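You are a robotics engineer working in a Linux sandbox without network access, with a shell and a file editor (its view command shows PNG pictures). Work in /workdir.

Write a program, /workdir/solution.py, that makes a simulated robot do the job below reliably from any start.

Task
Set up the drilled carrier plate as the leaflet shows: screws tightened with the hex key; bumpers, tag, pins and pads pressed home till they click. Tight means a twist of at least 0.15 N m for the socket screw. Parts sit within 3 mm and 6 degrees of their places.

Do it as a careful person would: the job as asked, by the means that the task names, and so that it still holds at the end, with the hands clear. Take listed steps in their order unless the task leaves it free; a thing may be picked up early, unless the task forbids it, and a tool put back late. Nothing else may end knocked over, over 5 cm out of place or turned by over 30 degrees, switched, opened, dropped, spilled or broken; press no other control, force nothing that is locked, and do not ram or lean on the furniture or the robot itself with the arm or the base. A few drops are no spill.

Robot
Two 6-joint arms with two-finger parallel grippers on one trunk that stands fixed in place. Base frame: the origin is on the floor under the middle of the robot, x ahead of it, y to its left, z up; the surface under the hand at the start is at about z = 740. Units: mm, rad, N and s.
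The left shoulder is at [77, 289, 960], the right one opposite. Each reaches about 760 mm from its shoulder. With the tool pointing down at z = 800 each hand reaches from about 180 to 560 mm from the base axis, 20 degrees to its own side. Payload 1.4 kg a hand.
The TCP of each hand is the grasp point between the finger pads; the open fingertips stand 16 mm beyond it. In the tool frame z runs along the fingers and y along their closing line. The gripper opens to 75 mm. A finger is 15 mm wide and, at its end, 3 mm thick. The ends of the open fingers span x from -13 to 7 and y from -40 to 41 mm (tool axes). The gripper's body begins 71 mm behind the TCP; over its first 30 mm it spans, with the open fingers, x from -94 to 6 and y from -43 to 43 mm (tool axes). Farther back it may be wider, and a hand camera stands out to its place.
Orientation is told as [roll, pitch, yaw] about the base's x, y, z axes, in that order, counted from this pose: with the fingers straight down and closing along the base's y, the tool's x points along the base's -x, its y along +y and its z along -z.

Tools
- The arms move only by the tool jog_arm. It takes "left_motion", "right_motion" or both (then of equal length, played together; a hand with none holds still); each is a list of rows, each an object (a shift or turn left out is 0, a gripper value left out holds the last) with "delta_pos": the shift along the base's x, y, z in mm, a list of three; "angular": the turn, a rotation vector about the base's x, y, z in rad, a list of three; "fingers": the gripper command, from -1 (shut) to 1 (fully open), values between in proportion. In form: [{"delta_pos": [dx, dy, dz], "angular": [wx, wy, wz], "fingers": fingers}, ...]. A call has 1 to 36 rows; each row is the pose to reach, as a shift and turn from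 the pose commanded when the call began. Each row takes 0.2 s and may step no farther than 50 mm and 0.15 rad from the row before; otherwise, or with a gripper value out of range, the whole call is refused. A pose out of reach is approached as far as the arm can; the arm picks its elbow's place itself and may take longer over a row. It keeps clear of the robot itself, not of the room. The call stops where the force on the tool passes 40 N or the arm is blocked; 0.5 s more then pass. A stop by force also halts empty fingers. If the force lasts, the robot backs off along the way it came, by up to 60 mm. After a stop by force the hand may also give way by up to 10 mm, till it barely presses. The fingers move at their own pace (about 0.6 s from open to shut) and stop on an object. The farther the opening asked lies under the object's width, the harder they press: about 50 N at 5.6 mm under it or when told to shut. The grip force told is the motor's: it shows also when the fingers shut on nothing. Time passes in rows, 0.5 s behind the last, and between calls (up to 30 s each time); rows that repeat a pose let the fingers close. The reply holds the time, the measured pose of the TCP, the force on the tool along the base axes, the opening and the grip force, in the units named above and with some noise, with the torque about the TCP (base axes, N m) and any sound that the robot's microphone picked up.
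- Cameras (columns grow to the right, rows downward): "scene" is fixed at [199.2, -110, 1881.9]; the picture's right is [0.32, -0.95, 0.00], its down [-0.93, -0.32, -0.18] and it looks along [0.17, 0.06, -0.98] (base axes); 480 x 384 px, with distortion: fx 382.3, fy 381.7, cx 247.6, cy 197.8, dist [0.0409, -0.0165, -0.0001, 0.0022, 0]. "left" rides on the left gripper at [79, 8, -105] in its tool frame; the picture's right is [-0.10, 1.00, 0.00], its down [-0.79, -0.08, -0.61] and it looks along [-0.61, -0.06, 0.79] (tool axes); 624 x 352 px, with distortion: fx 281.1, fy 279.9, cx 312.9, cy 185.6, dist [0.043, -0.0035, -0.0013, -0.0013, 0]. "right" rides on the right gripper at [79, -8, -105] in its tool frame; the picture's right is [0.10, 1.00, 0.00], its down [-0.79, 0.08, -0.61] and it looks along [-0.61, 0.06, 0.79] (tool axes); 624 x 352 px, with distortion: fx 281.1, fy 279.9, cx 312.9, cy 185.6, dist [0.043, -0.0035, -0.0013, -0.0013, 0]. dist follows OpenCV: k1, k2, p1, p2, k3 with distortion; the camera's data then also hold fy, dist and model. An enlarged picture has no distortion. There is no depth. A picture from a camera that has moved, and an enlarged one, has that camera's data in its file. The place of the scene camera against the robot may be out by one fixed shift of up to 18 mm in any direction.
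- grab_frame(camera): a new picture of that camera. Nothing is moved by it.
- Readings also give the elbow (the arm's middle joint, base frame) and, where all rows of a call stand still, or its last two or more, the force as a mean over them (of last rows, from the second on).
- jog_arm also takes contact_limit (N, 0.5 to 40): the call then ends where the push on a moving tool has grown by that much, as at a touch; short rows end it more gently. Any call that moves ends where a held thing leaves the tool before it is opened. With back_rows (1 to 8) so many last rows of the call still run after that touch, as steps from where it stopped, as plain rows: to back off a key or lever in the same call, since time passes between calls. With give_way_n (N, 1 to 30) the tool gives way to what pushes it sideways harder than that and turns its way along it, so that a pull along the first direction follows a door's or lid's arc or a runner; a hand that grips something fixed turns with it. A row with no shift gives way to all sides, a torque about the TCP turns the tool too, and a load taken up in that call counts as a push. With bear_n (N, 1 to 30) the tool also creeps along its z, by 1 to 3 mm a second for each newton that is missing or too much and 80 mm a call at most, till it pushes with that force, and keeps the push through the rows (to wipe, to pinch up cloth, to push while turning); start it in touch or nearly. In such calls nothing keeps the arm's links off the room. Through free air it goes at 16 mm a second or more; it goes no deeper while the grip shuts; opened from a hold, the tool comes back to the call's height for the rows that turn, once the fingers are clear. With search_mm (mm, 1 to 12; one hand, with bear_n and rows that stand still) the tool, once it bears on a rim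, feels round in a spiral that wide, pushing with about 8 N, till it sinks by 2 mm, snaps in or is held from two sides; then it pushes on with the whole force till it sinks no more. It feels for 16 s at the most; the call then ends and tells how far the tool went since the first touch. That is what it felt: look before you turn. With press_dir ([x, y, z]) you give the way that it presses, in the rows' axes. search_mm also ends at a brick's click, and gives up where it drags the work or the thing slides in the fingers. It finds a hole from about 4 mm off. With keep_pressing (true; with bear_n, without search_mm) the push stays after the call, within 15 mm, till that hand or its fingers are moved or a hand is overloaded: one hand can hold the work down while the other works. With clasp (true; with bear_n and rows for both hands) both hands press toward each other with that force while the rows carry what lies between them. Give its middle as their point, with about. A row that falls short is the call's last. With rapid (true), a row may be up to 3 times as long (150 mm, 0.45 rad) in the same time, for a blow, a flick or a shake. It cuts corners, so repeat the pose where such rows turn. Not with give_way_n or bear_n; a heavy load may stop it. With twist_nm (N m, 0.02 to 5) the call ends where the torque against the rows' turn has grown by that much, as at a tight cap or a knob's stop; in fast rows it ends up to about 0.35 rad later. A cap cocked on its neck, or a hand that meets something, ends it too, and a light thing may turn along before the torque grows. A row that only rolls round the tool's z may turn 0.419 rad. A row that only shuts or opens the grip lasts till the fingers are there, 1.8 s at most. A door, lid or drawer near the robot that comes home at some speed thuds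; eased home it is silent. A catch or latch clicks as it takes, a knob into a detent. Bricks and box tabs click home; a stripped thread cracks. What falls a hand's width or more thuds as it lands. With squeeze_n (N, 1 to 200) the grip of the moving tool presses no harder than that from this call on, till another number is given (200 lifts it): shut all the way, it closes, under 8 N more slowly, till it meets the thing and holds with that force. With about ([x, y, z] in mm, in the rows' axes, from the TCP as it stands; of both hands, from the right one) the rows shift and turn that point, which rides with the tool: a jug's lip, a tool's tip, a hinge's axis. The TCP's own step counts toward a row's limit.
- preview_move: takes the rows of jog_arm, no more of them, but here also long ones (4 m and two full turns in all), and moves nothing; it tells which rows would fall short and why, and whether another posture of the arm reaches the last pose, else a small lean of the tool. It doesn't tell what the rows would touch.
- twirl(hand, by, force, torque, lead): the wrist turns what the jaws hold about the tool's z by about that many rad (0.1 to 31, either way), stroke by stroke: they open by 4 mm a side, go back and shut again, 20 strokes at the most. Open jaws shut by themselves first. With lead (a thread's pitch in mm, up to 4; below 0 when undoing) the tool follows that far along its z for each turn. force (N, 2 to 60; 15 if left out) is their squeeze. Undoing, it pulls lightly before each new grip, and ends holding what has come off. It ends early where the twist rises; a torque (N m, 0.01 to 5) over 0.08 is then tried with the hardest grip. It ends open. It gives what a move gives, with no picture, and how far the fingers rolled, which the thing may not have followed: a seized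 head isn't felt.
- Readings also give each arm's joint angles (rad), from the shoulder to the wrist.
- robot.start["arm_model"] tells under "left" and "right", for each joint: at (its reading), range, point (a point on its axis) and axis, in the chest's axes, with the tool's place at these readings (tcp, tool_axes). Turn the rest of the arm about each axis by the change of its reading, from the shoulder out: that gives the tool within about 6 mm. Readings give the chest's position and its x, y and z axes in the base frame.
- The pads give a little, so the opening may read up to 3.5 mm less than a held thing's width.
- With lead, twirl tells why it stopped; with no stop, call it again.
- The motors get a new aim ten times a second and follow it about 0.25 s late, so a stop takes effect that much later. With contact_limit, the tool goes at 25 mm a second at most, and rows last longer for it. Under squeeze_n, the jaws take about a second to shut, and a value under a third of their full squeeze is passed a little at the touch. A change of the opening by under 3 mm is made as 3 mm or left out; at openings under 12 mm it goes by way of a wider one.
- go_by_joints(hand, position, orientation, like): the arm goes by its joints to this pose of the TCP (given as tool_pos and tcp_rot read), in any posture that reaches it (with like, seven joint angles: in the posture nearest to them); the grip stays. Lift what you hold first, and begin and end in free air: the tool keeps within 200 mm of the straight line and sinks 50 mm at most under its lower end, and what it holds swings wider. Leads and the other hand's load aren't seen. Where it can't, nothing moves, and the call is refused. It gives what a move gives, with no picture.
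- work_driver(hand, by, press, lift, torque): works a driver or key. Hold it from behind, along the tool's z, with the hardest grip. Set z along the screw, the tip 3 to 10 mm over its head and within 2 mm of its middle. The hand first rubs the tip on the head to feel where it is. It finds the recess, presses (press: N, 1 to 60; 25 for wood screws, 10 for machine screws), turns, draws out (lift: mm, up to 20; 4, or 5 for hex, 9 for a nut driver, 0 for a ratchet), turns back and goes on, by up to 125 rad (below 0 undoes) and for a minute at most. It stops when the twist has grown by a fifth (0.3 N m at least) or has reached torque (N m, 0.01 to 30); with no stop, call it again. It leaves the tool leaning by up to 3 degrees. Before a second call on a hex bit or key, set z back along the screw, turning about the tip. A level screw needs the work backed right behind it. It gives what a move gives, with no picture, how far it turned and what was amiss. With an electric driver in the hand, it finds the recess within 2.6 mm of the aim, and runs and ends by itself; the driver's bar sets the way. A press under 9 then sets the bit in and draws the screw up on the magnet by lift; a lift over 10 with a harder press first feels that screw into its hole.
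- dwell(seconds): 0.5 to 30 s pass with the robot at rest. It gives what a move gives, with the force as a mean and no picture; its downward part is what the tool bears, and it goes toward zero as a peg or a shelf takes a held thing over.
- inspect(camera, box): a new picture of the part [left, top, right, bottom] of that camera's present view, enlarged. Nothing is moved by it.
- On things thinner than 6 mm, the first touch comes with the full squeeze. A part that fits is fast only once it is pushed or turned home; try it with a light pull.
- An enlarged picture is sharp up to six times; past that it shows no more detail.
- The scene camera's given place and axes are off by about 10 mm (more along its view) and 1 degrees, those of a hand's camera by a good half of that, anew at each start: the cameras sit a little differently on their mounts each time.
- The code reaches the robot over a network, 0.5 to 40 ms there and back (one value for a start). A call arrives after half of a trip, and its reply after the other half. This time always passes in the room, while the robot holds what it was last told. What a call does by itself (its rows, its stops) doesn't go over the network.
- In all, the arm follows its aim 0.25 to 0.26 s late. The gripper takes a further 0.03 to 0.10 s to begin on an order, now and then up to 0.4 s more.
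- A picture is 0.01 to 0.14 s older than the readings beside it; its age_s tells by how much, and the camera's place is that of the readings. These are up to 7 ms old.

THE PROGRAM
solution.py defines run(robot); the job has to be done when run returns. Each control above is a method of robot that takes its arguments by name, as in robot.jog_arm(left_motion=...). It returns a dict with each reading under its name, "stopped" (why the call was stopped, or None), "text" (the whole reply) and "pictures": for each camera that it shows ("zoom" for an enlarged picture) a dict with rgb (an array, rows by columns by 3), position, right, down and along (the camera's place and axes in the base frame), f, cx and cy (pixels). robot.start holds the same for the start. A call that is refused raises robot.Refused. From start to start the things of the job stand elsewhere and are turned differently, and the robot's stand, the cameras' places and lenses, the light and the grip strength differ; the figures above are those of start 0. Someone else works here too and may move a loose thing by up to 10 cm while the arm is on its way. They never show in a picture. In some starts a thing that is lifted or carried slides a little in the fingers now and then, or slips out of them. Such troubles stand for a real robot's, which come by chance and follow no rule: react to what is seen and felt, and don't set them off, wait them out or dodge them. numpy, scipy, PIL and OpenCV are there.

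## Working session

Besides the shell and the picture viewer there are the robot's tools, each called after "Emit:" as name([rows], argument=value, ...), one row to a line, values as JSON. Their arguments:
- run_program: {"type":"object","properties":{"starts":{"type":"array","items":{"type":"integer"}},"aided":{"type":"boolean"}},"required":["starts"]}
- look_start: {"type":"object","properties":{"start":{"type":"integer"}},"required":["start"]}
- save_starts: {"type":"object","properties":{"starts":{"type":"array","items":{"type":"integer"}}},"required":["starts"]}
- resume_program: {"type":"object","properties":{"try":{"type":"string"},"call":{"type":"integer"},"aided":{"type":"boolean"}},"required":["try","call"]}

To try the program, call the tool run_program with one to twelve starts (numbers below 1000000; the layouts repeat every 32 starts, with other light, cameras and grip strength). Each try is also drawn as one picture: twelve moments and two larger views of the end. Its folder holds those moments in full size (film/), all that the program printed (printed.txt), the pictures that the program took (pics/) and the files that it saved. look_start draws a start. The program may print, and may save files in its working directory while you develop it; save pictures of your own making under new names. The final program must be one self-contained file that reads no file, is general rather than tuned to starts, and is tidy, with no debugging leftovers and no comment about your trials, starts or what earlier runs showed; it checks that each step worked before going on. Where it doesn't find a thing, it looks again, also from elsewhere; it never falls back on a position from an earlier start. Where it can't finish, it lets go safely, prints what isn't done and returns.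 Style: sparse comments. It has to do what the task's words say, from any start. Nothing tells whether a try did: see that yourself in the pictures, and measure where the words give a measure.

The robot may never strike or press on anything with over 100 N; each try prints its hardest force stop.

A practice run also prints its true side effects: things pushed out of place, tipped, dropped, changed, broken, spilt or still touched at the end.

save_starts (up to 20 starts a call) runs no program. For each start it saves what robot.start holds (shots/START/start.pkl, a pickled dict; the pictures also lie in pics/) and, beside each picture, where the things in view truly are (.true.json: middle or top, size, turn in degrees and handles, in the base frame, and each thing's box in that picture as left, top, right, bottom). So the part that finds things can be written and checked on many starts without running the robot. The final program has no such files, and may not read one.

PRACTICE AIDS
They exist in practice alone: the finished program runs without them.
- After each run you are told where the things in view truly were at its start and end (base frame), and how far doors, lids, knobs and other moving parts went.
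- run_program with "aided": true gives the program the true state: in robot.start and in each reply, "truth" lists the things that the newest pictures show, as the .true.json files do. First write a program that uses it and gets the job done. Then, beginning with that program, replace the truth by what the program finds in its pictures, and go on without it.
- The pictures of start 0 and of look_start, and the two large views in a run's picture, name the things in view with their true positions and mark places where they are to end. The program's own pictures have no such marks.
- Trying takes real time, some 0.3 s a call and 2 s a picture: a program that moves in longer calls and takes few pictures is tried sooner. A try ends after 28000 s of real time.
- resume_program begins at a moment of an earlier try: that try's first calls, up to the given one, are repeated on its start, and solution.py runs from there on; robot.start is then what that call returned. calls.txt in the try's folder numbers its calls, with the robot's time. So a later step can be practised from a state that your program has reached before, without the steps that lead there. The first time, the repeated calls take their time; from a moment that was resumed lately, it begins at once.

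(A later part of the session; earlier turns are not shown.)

```bash
cd /workdir; cat src/d_arm.py; cat dev/mock.py
```

```text
# ---------------------------------------------------------------- arms

class Trouble(Exception):
    """A step did not work."""


class Stopped(Trouble):
    """A move ended early."""


BASES = {'left': np.array([60.0, 300, 960]), 'right': np.array([60.0, -300, 960])}
UPPER_ARM, FOREARM, FOREARM_RISE = 264.0, np.hypot(245, 60), np.arctan2(60, 245)
JOINT_LOW = np.array([-2.0, -1.536, -1.12, -3.107, -1.536, -2.06])
JOINT_HIGH = np.array([2.0, 2.059, 1.483, -0.035, 1.536, 2.06])
JOINT_AXES = (2, 1, 1, 1, 0, 2)
STIFFNESS = np.array([80.0, 80, 80, 10, 10, 10])
PLAY = np.array([2.2, 0, 0, 0, 1.5, 1.3]) / 1000
FRICTION_LAG = np.array([1.9, 6, 4.5, 4.5, 4.5, 4]) / 1000 + PLAY
MOST_LAG, MOST_INWARD = 0.36, 1.22
GIVE = np.array([1, 0.75, 0.6, 4.9, 5, 5]) / 1000
SAG = np.array([1.05, 2.5, 6, 4]) / 1000
LINK_MASSES = ((1.47, (0, 0, 132)), (0.98, (122, 0, 54)), (0.47, (0, 0, -55)), (0.4, (0, 0, -5)), (0.6, (0, 0, -80)))
FLANGE = frame(DOWN, (-44, 0, -166.3))
# Doubt of the reading errors: joint offsets, flex under gravity, twist of the base, twist of the tool.
ERROR_DOUBT = np.r_[[0.04] * 6, 0.0005, 0.0015, 0.002, 0.003, 5, 5, 6, 0.012, 0.012, 0.002, 1.5, 1.5, 2.5, 0.01, 0.01, 0.01]


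def links(q):
    frames = [frame(rz(q[0]))]
    for R, p in ((ry(q[1]), (20, 0, 0)), (ry(q[2]), (0, 0, 264)), (ry(q[3]), (245, 0, 60)), (rx(q[4]), (0, 0, -74)),
                 (rz(q[5]), (0, 0, 0))):
        frames.append(frames[-1] @ frame(R, p))
    return frames


def forward(q):
    return links(q)[-1] @ FLANGE


def backward(M):
    """Joint angles for one tool pose or a stack of them, counted from the arm's base."""
    x, z = M[..., :3, 0], M[..., :3, 2]
    w = M[..., :3, 3] - 166.3 * z - 44 * x
    yaw = np.arctan2(w[..., 1], w[..., 0])
    out = np.stack([np.cos(yaw), np.sin(yaw), 0 * yaw], -1)
    side = np.arcsin(np.clip(z[..., 1] * out[..., 0] - z[..., 0] * out[..., 1], -1, 1))
    tilt = np.arctan2((z * out).sum(-1), -z[..., 2])
    r, h = np.hypot(w[..., 0], w[..., 1]) - 20 - 74 * np.sin(tilt), w[..., 2] + 74 * np.cos(tilt)
    d = np.hypot(r, h)
    shoulder = np.pi / 2 - np.arctan2(h, r) - np.arccos(np.clip((UPPER_ARM ** 2 + d * d - FOREARM ** 2) / (2 * UPPER_ARM * d), -1, 1))
    elbow = np.pi / 2 + FOREARM_RISE - np.arccos(np.clip((UPPER_ARM ** 2 + FOREARM ** 2 - d * d) / (2 * UPPER_ARM * FOREARM), -1, 1))
    ahead = out * np.cos(tilt)[..., None] + EZ * np.sin(tilt)[..., None]
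    roll = np.arctan2(-(M[..., :3, 1] * ahead).sum(-1), -(x * ahead).sum(-1))
    return np.stack([yaw, shoulder, elbow, -tilt - shoulder - elbow, side, roll], -1)


def joint_slack(q):
    return np.minimum(q - JOINT_LOW, JOINT_HIGH - q).min(-1)


def joint_torques(q, point, force):
    return np.array([np.cross(point - F[:3, 3], force) @ F[:3, a] / 1000 for F, a in zip(links(q), JOINT_AXES)])


def gravity_torques(q):
    frames = links(q)
    moment, mass, torques = np.zeros(3), 0.0, []
    for j in range(5, 0, -1):
        m, p = LINK_MASSES[j - 1]
        moment, mass = moment + m * apply(frames[j], p), mass + m
        lever, axis = moment - mass * frames[j][:3, 3], frames[j][:3, JOINT_AXES[j]]
        torques.append(9.81e-3 * (lever[0] * axis[1] - lever[1] * axis[0]))
    return np.array(torques[:0:-1])


def between(A, B, s):
    return frame(rot(s * rotvec(B[:3, :3] @ A[:3, :3].T)) @ A[:3, :3], (1 - s) * A[:3, 3] + s * B[:3, 3])


def gap(A, B):
    return norm(A[:3, 3] - B[:3, 3]), norm(rotvec(A[:3, :3] @ B[:3, :3].T))


class Link:
    """The robot, with its latest readings."""

    def __init__(self, robot):
        self.robot, self.reply, self.heard = robot, robot.start, ''

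    def call(self, name, **arguments):
        try:
            reply = getattr(self.robot, name)(**arguments)
        except self.robot.Refused as refusal:
            raise Trouble(f'{name} was refused: {refusal}')
        if 'left_tool_pos' in reply:
            self.reply = reply
        self.heard += ' '.join(re.findall('heard:.*', reply['text'].lower()))
        return reply


class Arm:
    """One arm. Poses are true ones in the base frame; joint angles are as the motors read them."""

    def __init__(self, link, name):
        self.link, self.name, self.base = link, name, BASES[name]
        self.mirror = np.array([1, np.sign(self.base[1]), 1])
        self.sent = self.reading()
        self.first = View(link.reply['pictures'][name])
        self.eye = self.mount = inv(self.sent) @ self.first.told
        self.errors, self.local = np.zeros(len(ERROR_DOUBT)), np.eye(4)
        self.goal = self.motors = self.links = self.command = backward(shift(-self.base) @ self.sent)
        self.side, self.drift, self.skew, self.sightings = np.zeros(6), np.zeros(6), np.zeros(3), []
        self.held = self.grip = self.span = self.wood = None
        self.adrift = False

    def reading(self):
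        reply = self.link.reply
        return frame(Rotation.from_euler('xyz', reply[self.name + '_tcp_rot']).as_matrix() @ DOWN, reply[self.name + '_tool_pos'])

    def track(self, reading):
        self.motors = backward(shift(-self.base) @ reading)
        self.links = np.clip(self.links, self.motors - PLAY, self.motors + PLAY)

    def joints(self):
        """Where the links stand, allowing for the play and the give of the gears."""
        return self.links - GIVE * STIFFNESS * (self.command - self.motors)

    def width(self):
        return self.link.reply[self.name + '_grip_width']

    def has_lost(self):
        return self.held is not None and self.width() < max(self.span - 9, 3)

    def hand(self):
        return make_hand(round(self.width() * 2) / 2)

    def model(self, q, errors, torques=None):
        flex = (SAG + errors[6:10]) * (gravity_torques(q) if torques is None else torques)
        return shift(self.base) @ twist(errors[10:16]) @ forward(q + errors[:6] + np.r_[0, flex, 0]) @ twist(errors[16:])

    def pose(self, q=None):
        return self.local @ self.model(self.joints() if q is None else q, self.errors)

    def rough(self, M):
        """Joint angles for a pose or a stack of poses, leaving out the flex."""
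        root = self.local @ shift(self.base) @ twist(self.errors[10:16])
        return backward(inv(root) @ M @ inv(twist(self.errors[16:]))) - self.errors[:6]

    def slack(self, M):
        """How far the joints are from their limits, and the arm from the robot's body, in these poses."""
        q = self.rough(M)
        return np.minimum(joint_slack(q), 2 * (MOST_INWARD + self.mirror[1] * q[..., 0]))

    def solve(self, M):
        q = rough = self.rough(M)
        for _ in range(2):
            q = rough - np.r_[0, (SAG + self.errors[6:10]) * gravity_torques(q), 0]
        return q

    def aimed(self, radius, z, bearing, tilt, roll=0.0):
        return frame(rz(bearing) @ ry(-tilt) @ rz(roll) @ DOWN, self.base * (1, 1, 0) + rz(bearing) @ (radius, 0, z))

    def play(self, joints, width=None, wait=0, **options):
        for start in range(0, len(joints), 36):
            poses = [shift(self.base) @ forward(q) for q in joints[start:start + 36]]
            rows = [{'delta_pos': (M[:3, 3] - self.sent[:3, 3]).tolist(),
                     'angular': rotvec(M[:3, :3] @ self.sent[:3, :3].T).tolist()} for M in poses]
            if width is not None:
                rows[min(wait, len(rows) - 1)]['fingers'] = float(np.clip(width / 37.5 - 1, -1, 1))
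            reply = self.link.call('jog_arm', **{self.name + '_motion': rows}, **options)
            short = re.search(r'out of reach.*?row (\d+)', reply['text'])
            done = joints[start:start + (int(short[1]) if short else 36)]
            self.rebase(done[-1])
            for q in done:
                self.links = np.where(abs(q - self.command) > 0.02, q, self.links)
            self.track(self.reading())
            if reply['stopped']:
                self.rebase(self.motors)
            if reply['stopped'] or short:
                self.goal, self.adrift = self.motors, True
                raise Stopped(reply['stopped'] or 'the arm fell short')

    def rebase(self, command):
        """Take these joint angles to be the ones that the robot is commanded to."""
        self.command, self.sent = command, shift(self.base) @ forward(command)

    def glide(self, path, step=35.0, turn=0.12, rest=1, width=None, **options):
        """Command the joints along a path, easing in and out."""
        path = np.array([self.command, *np.clip(path, JOINT_LOW + 0.015, JOINT_HIGH - 0.015)])
        fine = np.vstack([path[:1]] + [np.linspace(a, b, int(abs(b - a).max() / 0.1) + 2)[1:] for a, b in zip(path, path[1:])])
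        poses = [forward(q) for q in fine]
        cost = [max(d / step, a / turn, abs(j).max() / (1.5 * turn), 1e-6)
                for (d, a), j in zip(map(gap, poses, poses[1:]), np.diff(fine, axis=0))]
        along = np.r_[0, np.cumsum(cost)]
        pace = np.ones(1)
        while pace.sum() < along[-1]:
            count = np.arange(len(pace) + 1)
            pace = np.minimum(1, 0.4 * (1 + np.minimum(count, count[::-1])))
        marks = np.cumsum(pace) / pace.sum() * along[-1]
        rows = np.stack([np.interp(marks, along, column) for column in fine.T], 1)
        self.play([*rows, *[rows[-1]] * rest], width, **options)

    def load(self, q, weight):
        """The joint offsets that carry the held thing."""
        middle = apply(forward(q), apply(self.grip, self.held.shape.middle) if self.held else 14 * EZ)
        return joint_torques(q, middle, weight * EZ) * (1 / STIFFNESS + GIVE)

    def follow(self, path, learn=0.3, press=0.0, **options):
        """Go along a path of joint angles, making up for load and friction; part of the miss is learnt for the next move."""
        rows, start, weight = [], self.joints(), self.held.kind.weight if self.held else 0
        self.drift = self.drift * np.exp(-norm(path[-1] - start) / 0.5)
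        for before, q in zip([start, *path], path):
            self.side = np.clip(self.side + (q - before) / 0.002, -1, 1)
            rows.append(q + self.drift + self.side * FRICTION_LAG + self.load(q, weight - press))
        self.glide(rows, **options)
        self.goal = path[-1]
        note('land', self, start, learn, options)
        miss = np.clip(self.goal - self.joints(), -0.06, 0.06)
        if learn and (self.adrift or norm(self.goal - start) > 0.3 and gap(forward(self.goal), forward(self.joints()))[0] > 8):
            self.rebase(self.command - 0.9 * miss)
            self.adrift = False
        else:
            self.drift = self.drift + learn * np.clip(miss, -0.04, 0.04)

    def line(self, M, step=20.0, **options):
        start = self.pose(self.goal)
        distance, turn = gap(start, M)
        count = int(max(distance / 10, turn / 0.06)) + 1
        path = [self.solve(between(start, M, (i + 1) / count)) for i in range(count)]
        if joint_slack(np.array(path)).min() < -0.03:
            raise Trouble('a straight move leaves the reach of the arm')
        self.follow(path, step=step, **options)

    def settle(self, M, tolerance=0.5, point=(0, 0, 0), tries=6):
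        """Trim the command until this point of the tool stands where pose M puts it."""
        for _ in range(tries):
            miss = (apply(self.pose(), point) - apply(M, point)) * (1, 1, 0.6)
            if norm(miss) < tolerance and gap(self.pose(), M)[1] < 0.012 * max(1, 2 * tolerance):
                break
            self.follow([self.solve(M)], 0.4, step=10)

    def off_body(self, q):
        """How far the camera and the fingers are from the robot's own platform at these joint angles."""
        P = apply(shift(self.base) @ forward(q), np.array([(88, 10, -118), (0, 40, 5), (0, -40, 5)]) * self.mirror)
        return norm(np.maximum(P[:, ::2] - (150, 850), 0), axis=1).min() - 24

    def bear(self, M, force, point):
        """Aim at pose M and add the joint offsets that make this point of the tool push with the force."""
        self.goal = self.solve(M)
        push = joint_torques(self.goal, apply(forward(self.goal), point), force) * (1 / STIFFNESS + GIVE)
        push *= min(1, MOST_LAG / max(abs(push).max(), 1e-9))
        push *= next((s for s in np.linspace(1, 0.1, 19) if self.off_body(self.goal + self.drift + s * push) > 9), 0.1)
        self.side = np.clip(self.side + (self.goal + push - self.joints()) / 0.002, -1, 1)
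        self.glide([self.goal + self.drift + self.side * FRICTION_LAG + push], step=15, turn=0.08, rest=2)

    def fingers(self, width, squeeze=200):
        self.play([self.command], width, squeeze_n=squeeze)

    def look(self, points=None, least=104):
        """A picture, enlarged to the given points of the room if any."""
        if points is None:
            view = View(self.link.call('grab_frame', camera=self.name)['pictures'][self.name])
        else:
            seen = apply(inv(self.pose() @ self.eye), points)
            seen = np.c_[(seen[:, :2] / np.maximum(seen[:, 2:], 10)).clip(-1.3, 1.3), np.ones(len(seen))]
            uv = cv2.projectPoints(seen, np.zeros(3), np.zeros(3), *self.first.lens)[0][:, 0].clip(0, self.first.size)
            size = self.first.size * min(1, max(least / self.first.size[0], (np.ptp(uv, axis=0) / self.first.size).max()))
            corner = ((uv.min(0) + uv.max(0) - size) / 2).clip(0, self.first.size - size)
            view = View(self.link.call('inspect', camera=self.name, box=[int(v) for v in (*corner, *(corner + size))])['pictures']['zoom'])
        self.track(shift(-self.skew) @ view.told @ inv(self.mount))
        view.joints, view.motors, view.reading, view.arm, view.hand = self.joints(), self.motors, self.reading(), self, self.hand()
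        self.place(view)
        return view

    def place(self, view):
        view.tool = self.pose(view.joints)
        view.pose = view.tool @ self.eye

    def find_fingers(self):
        """Measure where the camera sits on the gripper, from the fingers in its picture."""
        self.link.call('dwell', seconds=0.5)
        view, hand = self.look(), self.hand()
        self.mount = inv(self.reading()) @ view.told
        rough = max((fit(hand, shift(self.mount[:3, 2] * d), [(view, self.mount)], [5, 5, 5, 0.01, 0.01, 0.01], self.mount)
                     for d in (-12, 0, 12)), key=lambda f: f.score)
        if rough.score < 0.65:
            return False
        self.eye = inv(rough.pose) @ self.mount
        shots = [(self.look(apply(self.pose(), box(-5, 5, y - 8, y + 8, -28, 22))), self.mount) for y in (-40, 40)]
        fine = fit(hand, rough.pose, shots + [(view, self.mount)], [1.5, 1.5, 1.5, 0.008, 0.008, 0.008], search=False)
        self.eye = inv(fine.pose) @ self.mount
        return fine.score > 0.62

    def match_readings(self, views):
        """The poses told with the pictures and with the readings differ by a fixed shift; measure it."""
        A = np.vstack([np.c_[np.eye(3), view.reading[:3, :3]] for view in views] + [0.1 * np.eye(3, 6)])
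        x = np.linalg.lstsq(A, np.concatenate([(view.told - view.reading)[:3, 3] for view in views] + [np.zeros(3)]), rcond=None)[0]
        self.skew, self.mount = x[:3], frame(self.mount[:3, :3], x[3:])
        for view in views:
            view.joints = view.joints + backward(shift(-self.base - self.skew) @ view.told @ inv(self.mount)) - view.motors
            self.place(view)

    def viewing(self, spot, R, distance, ray=(0, -0.25, 1)):
        """The tool pose of orientation R from which the camera sees the spot along this ray."""
        camera = frame(R) @ self.eye
        return frame(R, spot - camera[:3, 3] - distance * camera[:3, :3] @ unit(ray))

    def add_sighting(self, view, found, pivot):
        doubt = 3 * found.cov + np.diag(np.square([0.4, 0.4, 0.4, 0.003, 0.003, 0.003]))
        self.sightings.append((view.joints, gravity_torques(view.joints), inv(view.pose) @ found.pose @ pivot, inv(pivot),
                               np.linalg.inv(np.linalg.cholesky(doubt))))

    def misfit(self, errors, plate):
        misses = []
        for q, torques, seen, pivot, weight in self.sightings:
            D = pivot @ inv(plate) @ self.model(q, errors, torques) @ self.eye @ seen
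            miss = weight @ np.r_[D[:3, 3], (D - D.T)[(2, 0, 1), (1, 2, 0)] / 2]
            misses.append(miss / (1 + miss @ miss / 30) ** 0.25 if len(self.sightings) > 3 else miss)
        return np.concatenate(misses + [errors / ERROR_DOUBT])


def calibrate(arms, plate, fixed=False):
    """Fit the arms' reading errors, and unless fixed the plate's place, to all sightings of the plate."""
    count = len(ERROR_DOUBT)

    def moved(x):
        return plate if fixed else plate @ frame(rz(x[-1]), (x[-3], x[-2], 0))

    def misfit(x):
        return np.concatenate([arm.misfit(x[i * count:(i + 1) * count], moved(x)) for i, arm in enumerate(arms)] + [x[-3:] / 50])

    scale = np.r_[np.tile(ERROR_DOUBT, len(arms)), 10, 10, 0.03]
    x = least_squares(misfit, np.r_[np.concatenate([arm.errors for arm in arms]), 0, 0, 0], x_scale=scale, max_nfev=5).x
    for i, arm in enumerate(arms):
        arm.errors, arm.local = x[i * count:(i + 1) * count], np.eye(4)
    return moved(x)
"""python mock.py [-c] [-f RATE] [-v] LAYOUT... : kinematic dry run of Job.work over the true layouts"""
import lib,traceback,copy
from lib import *
from t30 import true_world
G=lib.__dict__
args=sys.argv[1:];COLL='-c' in args;VERB='-v' in args;RATE=0.
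if '-f' in args: i=args.index('-f');RATE=float(args[i+1]);del args[i:i+2]
args=[a for a in args if a[0]!='-']
NOTEFILE[0]=sys.stdout if VERB else open('/dev/null','w')
class S: pass
def where(): return '<'.join(f.name for f in traceback.extract_stack()[::-1] if '/src/' in f.filename and f.name not in('follow','line','glide','persist','work','<genexpr>'))[:70]
def chance(k=1): return S.rng.random()<RATE*k
def call(self,name,**a): self.reply['t']+=a.get('seconds',0);return self.reply
Link.call=call
def setw(arm,w): arm.link.reply[arm.name+'_grip_width']=w
def play(self,joints,width=None,**o):
    self.link.reply['t']+=.2*len(joints)+.5;S.calls+=1
    self.command=self.motors=self.links=joints[-1]
    if width is not None:
        setw(self,S.width if width==0 else width)
        self.link.reply[self.name+'_finger_force']=50*(width==0)
Arm.play=play
Arm.joints=lambda s:s.goal
Arm.load=lambda s,q,w:0*q
_follow=Arm.follow
def collide(arm,path,width):
    job=S.job;W=job.world;qs=[arm.goal]
    for q in path: qs+=list(np.linspace(qs[-1],q,int(abs(q-qs[-1]).max()/.04)+2)[1:])
    held=[a.held for a in job.arms];w=arm.width()
    for i,q in enumerate(qs[1:]):
        if i==3 and width: w=width
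        M=arm.pose(q);P=apply(M,hand_cloud(arm,w,True)[0]);nh=len(hand_cloud(arm,w)[0])
        if P[:,2].min()>1010: continue
        for name,sh,T in [('plate',PLATE,W.plate),('bench',Shape().add_solid(box(-213,482,-615,606,-30,0)),W.bench.pose)]+[(t.kind.name,t.shape,t.pose) for t in W.things if t not in held]:
            Q=apply(inv(T),P);k=np.flatnonzero(norm(Q-sh.middle,axis=1)<sh.radius+1)
            if len(k):
                d=sh.distance(Q[k]);j=d.argmin()
                if d[j]<-.6 and (k[j]<nh or not any(s in where() for s in('enter','push','tighten','set_down','pick','return_key','rise<take_key','stand_key','peck','take_key'))):
                    key=(where(),name,'hand' if k[j]<nh else 'held');S.coll[key]=min(S.coll.get(key,0),round(d[j],1))
        o=job.other(arm)
        if hand_distance([M],hand_cloud(arm,w),o)<0 and 'hand_over' not in where(): S.coll[(where(),'other hand','')]=-1
def follow(self,path,learn=.3,press=0.,**o):
    if min(joint_slack(q) for q in path)<0: S.coll[(where(),'limit','')]=-1
    if COLL: collide(self,path,o.get('width'))
    _follow(self,path,0,press,**o)
    if self.held and len(path)>2 and chance(.3):
        print('   *slip',self.held.kind.name,where());t=self.held;setw(self,0.)
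        S.drop[t]=next(iter(resting_poses(S.job.world,Room(S.job.world,t),t.kind,t.kind.rests[-1:])[::-1]));raise Stopped('the held thing left the tool')
    if chance(.1): print('   *stop',where());raise Stopped('force')
Arm.follow=follow
def bear(self,M,force,point,torque=(0,0,0),step=15.):
    seat=S.seat
    if force[2]<0 and seat is not None and self.held:
        h=apply(inv(seat.pose)@M,self.grip[:3,3])[2];to=0 if seat.kind not in CLICKING or -force[2]>13 else min(h,3)
        if seat.kind is not KEY and chance(.5): to=h
        M=shift(0,0,to-h)@M
        if seat.kind in CLICKING and to==0: self.link.heard+='heard: a snap'
    if joint_slack(self.solve(M))<0: S.coll[(where(),'limit','')]=-1
    if COLL: collide(self,[self.solve(M)],None)
    self.goal=self.solve(M);self.glide([self.goal],rest=2)
Arm.bear=bear
class V: pass
def look(self,points=None,least=104):
    v=V();v.joints,v.arm,v.hand=self.goal,self,self.hand();self.place(v);S.pics+=1;return v
Arm.look=look
def mfit(shape,M,shots,sigma,pivot=None,blockers=(),search=True,colour=None):
    if blockers: blockers(shots[0][0])
    if chance(.5): print('   *nofit',where());return Fit(M,np.eye(6),.1,100)
    return Fit(M,np.eye(6),.9,100)
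G['fit']=mfit;G['colour_fill']=lambda *a:1.;G['find_plate']=lambda views:None
World.coverage=lambda s,v,P:1.*(norm(P-v.pose[:3,3],axis=1)<420)
World.find_fixture=lambda s,v,k:[]
def find_missing(self,views,kinds=None):
    for t in S.all:
        if t not in self.things and len(self.all(t.kind))<t.kind.count:
            u=Thing(t.kind,S.drop.pop(t,t.pose));S.all[S.all.index(t)]=u;self.things.append(u)
World.find_missing=find_missing
def wrap_method(cls,name,pre):
    f=getattr(cls,name)
    def g(self,*a,**k): pre(self,*a,**k);return f(self,*a,**k)
    setattr(cls,name,g)
wrap_method(Handler,'grip',lambda s,arm,thing,leg,tool,o:setattr(S,'width',leg.width-1.5 if not chance() else 0.))
wrap_method(Fitter,'push',lambda s,arm,seat,*a:setattr(S,'seat',seat))
def pre_tighten(s,arm,seat): S.seat,S.left=socket(seat),1.5
wrap_method(Screwer,'tighten',pre_tighten)
Handler.find_tip=lambda *a:None
def socket_angle(s,arm,seat): return S.rng.uniform(-.5,.5)
Screwer.socket_angle=socket_angle
_lk=Screwer.land_key
def land_key(s,arm,seat,turn,aim,wiggle):
    _lk(s,arm,seat,turn,aim,wiggle)
    z=seat.entry if norm(aim[:2])>.7 or chance(2) else seat.entry-3.8
    arm.line(key_tool(arm,seat,turn,aim*(1,1,0)+z*EZ),learn=0)
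Screwer.land_key=land_key
_mk=Screwer.move_key
def move_key(s,arm,seat,turn,place,press):
    was=heading((inv(seat.pose)@arm.pose()@arm.grip)[:3,0]);place=np.array(place,float)
    if press>0: place[2]=0;S.left-=wrap(was-turn)
    _mk(s,arm,seat,turn,place,press)
    s.link.reply[arm.name+'_torque']=[0,0,.04+1.3*max(0,-S.left) if press>0 else 0.]
Screwer.move_key=move_key
def pre_stroke(s,arm,screw,grasp,first,span): S.width=12.;S.sunk[screw]=S.sunk.get(screw,0)+.8*span*PITCH/6.283
wrap_method(Screwer,'stroke',pre_stroke)
_sh=Screwer.screw_height
def screw_height(s,arm,seat,doubt):
    _sh(s,arm,seat,doubt);S.z0.setdefault(seat.thing,seat.pose[2,3]);return S.z0[seat.thing]-S.sunk.get(seat.thing,0)-seat.pose[2,3]
Screwer.screw_height=screw_height
if hasattr(Job,'drag'):
    wrap_method(Job,'drag',lambda s,*a:setattr(S,'width',0.))
_note=G['note']
def mnote(*a):
    if a[0]=='=====':
        legs=a[3]
        if len(legs)>2 or a[6]>8 or a[5]>44: S.routes.append(f"{a[2]}:"+''.join(('^' if l[1] else '_')+l[0][0]+str(l[3]) for l in legs)+f">{a[5]:.0f}={a[6]:.0f}")
    if a[0]=='drag': S.routes.append(f'DRAG {a[1]} {a[3].round()}')
    if a[0] not in('land','view'): _note(*a)
G['note']=mnote
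for n in [int(a) for a in args] or range(32):
    W,arms=true_world(n);t0=time.time();W.ghosts=[]
    for t in W.all(SCREW): t.pose=shift(0,0,max(0,TABLE-apply(t.pose,SCREW.corners)[:,2].min()))@t.pose
    for t in W.all(KEY): t.pose=t.pose@shift(0,0,TABLE+BLOCK.height-KEY.stub-t.pose[2,3])
    job=Job.__new__(Job);job.link,job.arms,job.world,job.rng=arms[0].link,arms,W,np.random.default_rng(0)
    S.job,S.rng,S.calls,S.pics,S.coll,S.routes,S.sunk,S.z0,S.all,S.drop,S.seat=job,np.random.default_rng(n),0,0,{},[],{},{},list(W.things),{},None
    job.link.reply=dict(job.link.reply,t=0.)
    for a in arms: job.link.reply[a.name+'_torque']=[0,0,0]
    for a in arms: a.goal=a.command=a.motors=a.links=parked(a)
    job.survey=lambda:None
    print(f'--- {n}',W.plate[:2,3].round(),flush=True)
    try: job.run()
    except Exception: traceback.print_exc(file=sys.stdout)
    print(f"    sim {job.link.reply['t']:.0f}s calls {S.calls} pics {S.pics} cpu {time.time()-t0:.0f}s",' '.join(S.routes))
    for k,v in S.coll.items(): print('    COLL',k,v)
```

```bash
cd /workdir; grep -n "class Kind" -A 28 src/b_shapes.py; grep -n "= Kind(" -A1 src/b_shapes.py | cut -c1-220; cat dev/ed.py; cat dev/harness.py; cat dev/lib.py
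```

```text
284:class Kind:
285-    """A sort of thing. It may be found at the tilts in rests and laid down at those in lies; stub is how deep it can stand in a hole."""
286-
287-    def __init__(self, name, colour, count, shape, rests=(0,), stub=0, round=True, weight=0.1, lies=()):
288-        self.name, self.colour, self.count, self.shape, self.painted = name, colour, count, shape, shape
289-        self.rests, self.stub, self.round, self.weight = np.radians(rests), stub, round, weight
290-        self.lies, self.corners = np.radians(lies or rests), np.vstack(shape.hulls)
291-        self.height = self.corners[:, 2].max()
292-
293-    @functools.cached_property
294-    def cloud(self):
295-        return self.shape.surface(8)
296-
297-
298-RACK_HOLES = [(x, y, r) for x, r in ((-52.3, 4.5), (0, 7), (52.3, 6.8)) for y in (-54.2, 0, 54.2)]
299-KEY_LENGTH = 102.0
300-LEAFLET = Kind('leaflet', 'pale', 1, Shape().add_block([(x, y, z) for y in (-212, 212) for x, z in ((-90, 0), (90, 0), (48, 258))], 8), round=False)
301-TRAY = Kind('tray', 'pale', 1, Shape().add_block(box(-70.7, 70.7, -120.5, 120.5, 0, 9), 5), round=False)
302-RACK = Kind('rack', 'blue', 1, make_rack(), round=False)
303-BLOCK = Kind('key block', 'black', 1, make_block(), round=False)
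304-KEY = Kind('hex key', 'red', 1, add_handle(make_shaft(KEY_LENGTH - 22)), (0, 86), 35, round=False, weight=0.5, lies=(86,))
305-KEY.painted, KEY_TIP = add_handle(Shape()), make_shaft(12)
306-GUIDE = Kind('end guide', 'orange', 2, make_guide(), (0, 90, 180), round=False, weight=0.4)
307-SCREW = Kind('screw', 'black', 2, make_part([(3.2, 0), (3.9, 0.8), (3.9, 25), (6.5, 25), (6.5, 32.6), (6.1, 33)], (33, 3.8, 0.5, 0)),
308-             (83, 0, 180), 13, lies=(83, 180))
309-TAG = Kind('tag', 'brass', 1, make_part([(3, 0), (4, 1), (4, 10), (14, 10), (14, 21), (12, 23)], (23, 8, 1, 1), (23, 6, 1, -1)),
310-           (0, 42, 90, 180), 10, weight=0.5, lies=(0, 42, 180))
311-BUMPER = Kind('bumper', 'black', 4, make_part([(14, 0), (14, 18)], (18, 6.2, 0.5, 0), (17, 5.1, 0.7, 1)), (0, 90))
312-THIN_PIN = Kind('thin pin', 'steel', 1, make_pin(5, 10, 6), (0, 90), 13, weight=1.2)
300:LEAFLET = Kind('leaflet', 'pale', 1, Shape().add_block([(x, y, z) for y in (-212, 212) for x, z in ((-90, 0), (90, 0), (48, 258))], 8), round=False)
301:TRAY = Kind('tray', 'pale', 1, Shape().add_block(box(-70.7, 70.7, -120.5, 120.5, 0, 9), 5), round=False)
302:RACK = Kind('rack', 'blue', 1, make_rack(), round=False)
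303:BLOCK = Kind('key block', 'black', 1, make_block(), round=False)
304:KEY = Kind('hex key', 'red', 1, add_handle(make_shaft(KEY_LENGTH - 22)), (0, 86), 35, round=False, weight=0.5, lies=(86,))
305-KEY.painted, KEY_TIP = add_handle(Shape()), make_shaft(12)
306:GUIDE = Kind('end guide', 'orange', 2, make_guide(), (0, 90, 180), round=False, weight=0.4)
307:SCREW = Kind('screw', 'black', 2, make_part([(3.2, 0), (3.9, 0.8), (3.9, 25), (6.5, 25), (6.5, 32.6), (6.1, 33)], (33, 3.8, 0.5, 0)),
308-             (83, 0, 180), 13, lies=(83, 180))
309:TAG = Kind('tag', 'brass', 1, make_part([(3, 0), (4, 1), (4, 10), (14, 10), (14, 21), (12, 23)], (23, 8, 1, 1), (23, 6, 1, -1)),
310-           (0, 42, 90, 180), 10, weight=0.5, lies=(0, 42, 180))
311:BUMPER = Kind('bumper', 'black', 4, make_part([(14, 0), (14, 18)], (18, 6.2, 0.5, 0), (17, 5.1, 0.7, 1)), (0, 90))
312:THIN_PIN = Kind('thin pin', 'steel', 1, make_pin(5, 10, 6), (0, 90), 13, weight=1.2)
313:THICK_PIN = Kind('thick pin', 'steel', 1, make_pin(7, 12, 8), (0, 90), 13, weight=1.8)
314:SHORT_POST = Kind('gold post', 'brass', 2, make_post(53), (0, 90), 13, weight=0.8)
315:TALL_POST = Kind('black post', 'black', 2, make_post(73), (0, 90), 13, weight=1.1)
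316:PAD = Kind('pad', 'green', 4, make_part([(12, 0), (12, 13.5), (11, 14.5)]), (0, 90))
317-PARTS = (GUIDE, SCREW, TAG, BUMPER, THIN_PIN, THICK_PIN, SHORT_POST, TALL_POST, PAD)
def sub(f,a,b,n=1):
    f='/workdir/src/'+f.removesuffix('.py')+'.py';s=open(f).read();assert a in s,(f,a);assert n==0 or s.count(a)==1,(f,a,s.count(a));open(f,'w').write(s.replace(a,b))
def cut(f,a,b,new=''):
    "replace from the start of a up to (not including) b"
    f='/workdir/src/'+f.removesuffix('.py')+'.py';s=open(f).read();i=s.index(a);j=s.index(b,i+1) if b else len(s);open(f,'w').write(s[:i]+new+s[j:])
import lib,io
from lib import *
KINDS={k.name:k for k in (LEAFLET,TRAY,RACK,BLOCK,KEY,*PARTS,Kind('plate','steel',1,PLATE))}
class P(pickle.Pickler):
    def persistent_id(s,o):
        if isinstance(o,Kind) and o.name in KINDS: return ('k',o.name)
        if isinstance(o,Shape):
            for k in KINDS.values():
                if o is k.shape: return ('s',k.name)
        if isinstance(o,Spy): return ('r','')
class U(pickle.Unpickler):
    def persistent_load(s,i): return KINDS[i[1]] if i[0]=='k' else KINDS[i[1]].shape if i[0]=='s' else s.robot
class Abort(BaseException): pass
LIMIT=[1e9]
class Spy:
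    def __init__(s,robot): s.robot,s.start,s.Refused,s.n,s.log=robot,robot.start,robot.Refused,0,open('log.txt','w');NOTEFILE[0]=s.log;s.t=0
    def __getattr__(s,name):
        def f(**a):
            if s.t>LIMIT[0]: raise Abort()
            t0=time.time();r=getattr(s.robot,name)(**a);s.n+=1;s.t=r.get('t',s.t)
            extra=r['text'] if name not in('jog_arm','inspect','grab_frame') or r.get('stopped') or any(w in r['text'].lower() for w in('click','thud','crack','heard','sound','short')) else ''
            extra=' | '.join(l for l in extra.split('\n') if not l.startswith(('left_','right_','chest','t:')) and 'joints allow a turn' not in l)
            if r.get('stopped'): print('STOPTEXT',r['text'],file=s.log)
            print(s.n,name,r.get('t'),f'w{time.time()-t0:.1f} c{time.process_time():.0f}',{k:(len(v) if 'motion' in k else v) for k,v in a.items()},extra[:400],file=s.log,flush=True);return r
        return f
def startno(): return int(os.getcwd().split('start')[-1].split('_')[0])
def checkpoint(job,tag=''):
    spy=job.link.robot;os.makedirs('/workdir/dev/ck',exist_ok=True)
    job.link.reply={k:v for k,v in job.link.reply.items() if k not in('pictures','truth')}
    with open(f"/workdir/dev/ck/{startno()}_{job.link.reply['t']:.1f}.pkl",'wb') as f: P(f).dump((job,spy.n))
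    print(f"CK {tag} call {spy.n} t {job.link.reply['t']:.1f} cpu {time.process_time():.0f}",file=spy.log,flush=True)
def load_ck(path,robot=None):
    with open(path,'rb') as f: u=U(f);u.robot=robot;o=u.load()
    return o
def restore(robot):
    spy=Spy(robot)
    if robot.start['t']==0: return None,spy
    c=min(glob.glob(f'/workdir/dev/ck/{startno()}_*.pkl'),key=lambda p:(round(abs(float(p.split('_')[-1][:-4])-robot.start['t']),1),-os.path.getmtime(p)))
    job,spy.n=load_ck(c,spy);[a.__dict__.setdefault(k,np.zeros(6)) for a in job.arms for k in ('drift','side')];print('resumed',os.path.basename(c),'at',robot.start['t']);job.link.reply=robot.start if 'left_tool_pos' in robot.start else job.link.reply
    return job,spy
def keep(views,name):
    pickle.dump([{k:v for k,v in w.__dict__.items() if k not in('arm','hand','tones')}|dict(name=w.arm.name,eye=w.arm.eye,wood=w.arm.wood,width=2*w.hand.hulls[0][0,1]) for w in views],open(name,'wb'))
def kept(name):
    out=[]
    def stream(p):
        with open(p,'rb') as f:
            while f.peek(1): yield pickle.load(f)
    for d in pickle.load(open(name,'rb')) if name.endswith('.pkl') else stream(glob.glob(f'/workdir/runs/{name}*/views.pk')[0]):
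        v=View.__new__(View);v.__dict__.update(d);v.hand=make_hand(d['width']);v.arm=type('A',(),dict(wood=d['wood'],name=d['name'],eye=d['eye']));out.append(v)
    return out
def check_world(W,n):
    G=inv(gauge(W.plate));msg=[]
    for t in truth(n):
        k=TRUE[t['name']];c=[(norm(apply(G,x.middle())-t['centre']),i,x) for i,x in enumerate(W.all(k))]
        if not c or min(c)[0]>8: msg.append(f"MISS {k.name} {t['centre']} {min(c)[0] if c else 0:.0f}");continue
        e,_,x=min(c);tilt=np.degrees(angle(x.pose[:3,2],EZ))
        if abs(tilt-t['tilt'])>9: msg.append(f"tilt {k.name} {tilt:.0f}/{t['tilt']}")
        elif k is GUIDE and abs(wrap(heading((G@x.pose)[:3,0])-np.radians(t['yaw'])))>.15: msg.append(f"yaw {np.degrees(heading((G@x.pose)[:3,0])):.0f}/{t['yaw']}")
    return msg+[f'count {k.name} {len(W.all(k))}' for k in (LEAFLET,TRAY,RACK,BLOCK,KEY,*PARTS) if len(W.all(k))!=k.count]
import glob,os,pickle,time,json,sys
for _f in sorted(glob.glob('/workdir/src/*.py')): exec(compile(open(_f).read(),_f,'exec'))
from vw import sheet,load
np.set_printoptions(precision=2,suppress=True,linewidth=200)
def draw(view,C,items,scale=2,blockers=(),im=None,crop=None):
    if im is None: im=cv2.resize((255*(view.rgb/255.)**.7).astype('u1'),None,fx=scale,fy=scale,interpolation=cv2.INTER_CUBIC)
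    for it in items:
        sh,M=it[:2];col=it[2] if len(it)>2 else (255,0,255)
        rows=visible_edges(sh,M,view,C,blockers)
        for u in (view.project(apply(inv(C)@M,rows[:,:3]))+.5)*scale-.5: cv2.circle(im,(int(u[0]*16),int(u[1]*16)),12,col,-1,cv2.LINE_AA,4)
    return im
def readtool(r,h): return frame(Rotation.from_euler('xyz',r[h+'_tcp_rot']).as_matrix()@DOWN,r[h+'_tool_pos'])
class FakeRobot:
    class Refused(Exception): pass
    def __init__(s,n): s.start=pickle.load(open(f'/workdir/shots/{n%32}/start.pkl','rb'))
def load_survey(n,drop=(0,9,10,19)):
    d=pickle.load(open(f'/workdir/dev/sv/{n}.pkl','rb'));link=Link(FakeRobot(n));arms=[Arm(link,h) for h in BASES];views=[]
    for a in arms: a.eye,a.mount=d['eye'][a.name]
    for i,v in enumerate(d['views']):
        if i in drop: continue
        T=v['told'];w=View(dict(rgb=v['rgb'],f=v['f'][0],fy=v['f'][1],cx=v['c'][0]+.5,cy=v['c'][1]+.5,dist=v['dist'],right=T[:3,0],down=T[:3,1],along=T[:3,2],position=T[:3,3]));w.joints,w.tag,w.name=v['joints'],v['tag'],v['name'];w.arm=arms[v['name']=='right'];w.hand=make_hand(75.);w.arm.place(w);views.append(w)
    if "errors" in d and len(d["errors"][0])==len(ERROR_DOUBT):
        for a,e in zip(arms,d['errors']): a.errors=e
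        for w in views: w.arm.place(w)
    return arms,views,d
def truth(n):
    T=[]
    for c in ('scene','left','right'):
        for t in json.load(open(f'/workdir/shots/{n%32}/pics/000_{c}.true.json'))['things']:
            if not any(u['name']==t['name'] and u['centre']==t['centre'] for u in T): T.append(t)
    return T
LAYOUTS=[n for n in range(32) if os.path.exists(f'/workdir/dev/sv/{n}.pkl')]
def ortho(views,plate,z,x0,x1,y0,y1,res,grid=50):
    X,Y=np.meshgrid(np.arange(x1,x0,-1/res),np.arange(y1,y0,-1/res),indexing='ij')
    P=apply(plate,np.stack([X,Y,0*X+z-768],-1));out=np.zeros((*X.shape,3),'u1');best=np.zeros(X.shape)
    for v in views:
        Q=apply(inv(v.pose),P);uv=v.project(Q);m=np.zeros(v.size[::-1],'u1')
        for h in v.hand.hulls[:5]: cv2.fillConvexPoly(m,cv2.convexHull(v.project(apply(inv(v.pose)@v.tool,h)).astype('i4')),1)
        m=cv2.dilate(m,np.ones((9,9),'u1'))
        d=P-v.pose[:3,3];w=(-d[...,2]/norm(d,axis=-1))*(Q[...,2]>20)*v.inside(uv,2)*(1-cv2.remap(m,uv.astype('f4'),None,cv2.INTER_NEAREST))
        k=w>best;best[k]=w[k];out[k]=cv2.remap(v.rgb,uv.astype('f4'),None,cv2.INTER_CUBIC)[k]
    for g in range(-1000,1000,grid):
        L=14 if g%(2*grid)==0 else 6
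        cv2.line(out,(0,int((x1-g)*res)),(L,int((x1-g)*res)),(255,255,0));cv2.line(out,(int((y1-g)*res),0),(int((y1-g)*res),L),(255,255,0))
        if L>6:
            cv2.putText(out,str(g),(16,int((x1-g)*res)+4),0,.4,(255,255,0));cv2.putText(out,str(g),(int((y1-g)*res)-12,26),0,.4,(255,255,0))
    return out
TRUE={'end guide':GUIDE,'socket screw':SCREW,'round data tag':TAG,'corner bumper':BUMPER,'thin locating pin':THIN_PIN,'thick locating pin':THICK_PIN,'short rest post':SHORT_POST,'tall rest post':TALL_POST,'rest pad':PAD}
def gauge(plate): return plate@inv(shift(*(plate[:2,3]/50).round()*50,768))
def mask_of(v,items,solid=None):
    m=np.zeros(v.size[::-1],'u1')
    for sh,M in items:
        for h in sh.hulls[:solid]:
            P=apply(inv(v.pose)@M,h)
            if P[:,2].min()>5: cv2.fillConvexPoly(m,cv2.convexHull((v.project(P).clip(-3000,3000)*8).astype('i4')),1,8,3)
    return m
def packed(w): return {k:v for k,v in w.__dict__.items() if k not in('arm','hand','tones')}|dict(name=w.arm.name,eye=w.arm.eye,wood=w.arm.wood,width=2*w.hand.hulls[0][0,1])
HOOKS=[];VIEWS=[];LANDS=[]
def note(*a):
    if a[0]=='land':
        m=a[1];LANDS.append(dict(name=m.name,start=a[2],free=a[3],options=a[4],goal=m.goal,side=m.side.copy(),command=m.command,motors=m.motors,joints=m.joints(),drift=m.drift.copy(),held=m.held and m.held.kind.name,unit=m.load(m.goal,1.)))
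    elif a[0]=='hook': [h(*a[1:]) for h in HOOKS]
    elif a[0]=='view':
        v=a[1];v.info=a[2:];v.local=v.arm.local;VIEWS.append(None)
        if NOTEFILE[0] is not sys.stdout:
            print(f'[v{len(VIEWS)-1} {a[2]}]',file=NOTEFILE[0])
            with open('views.pk','ab') as f: pickle.dump(packed(v),f)
    else: print(*[np.round(x,2) if isinstance(x,(float,np.ndarray)) else x for x in a],file=NOTEFILE[0],flush=True)
NOTEFILE=[sys.stdout]
```

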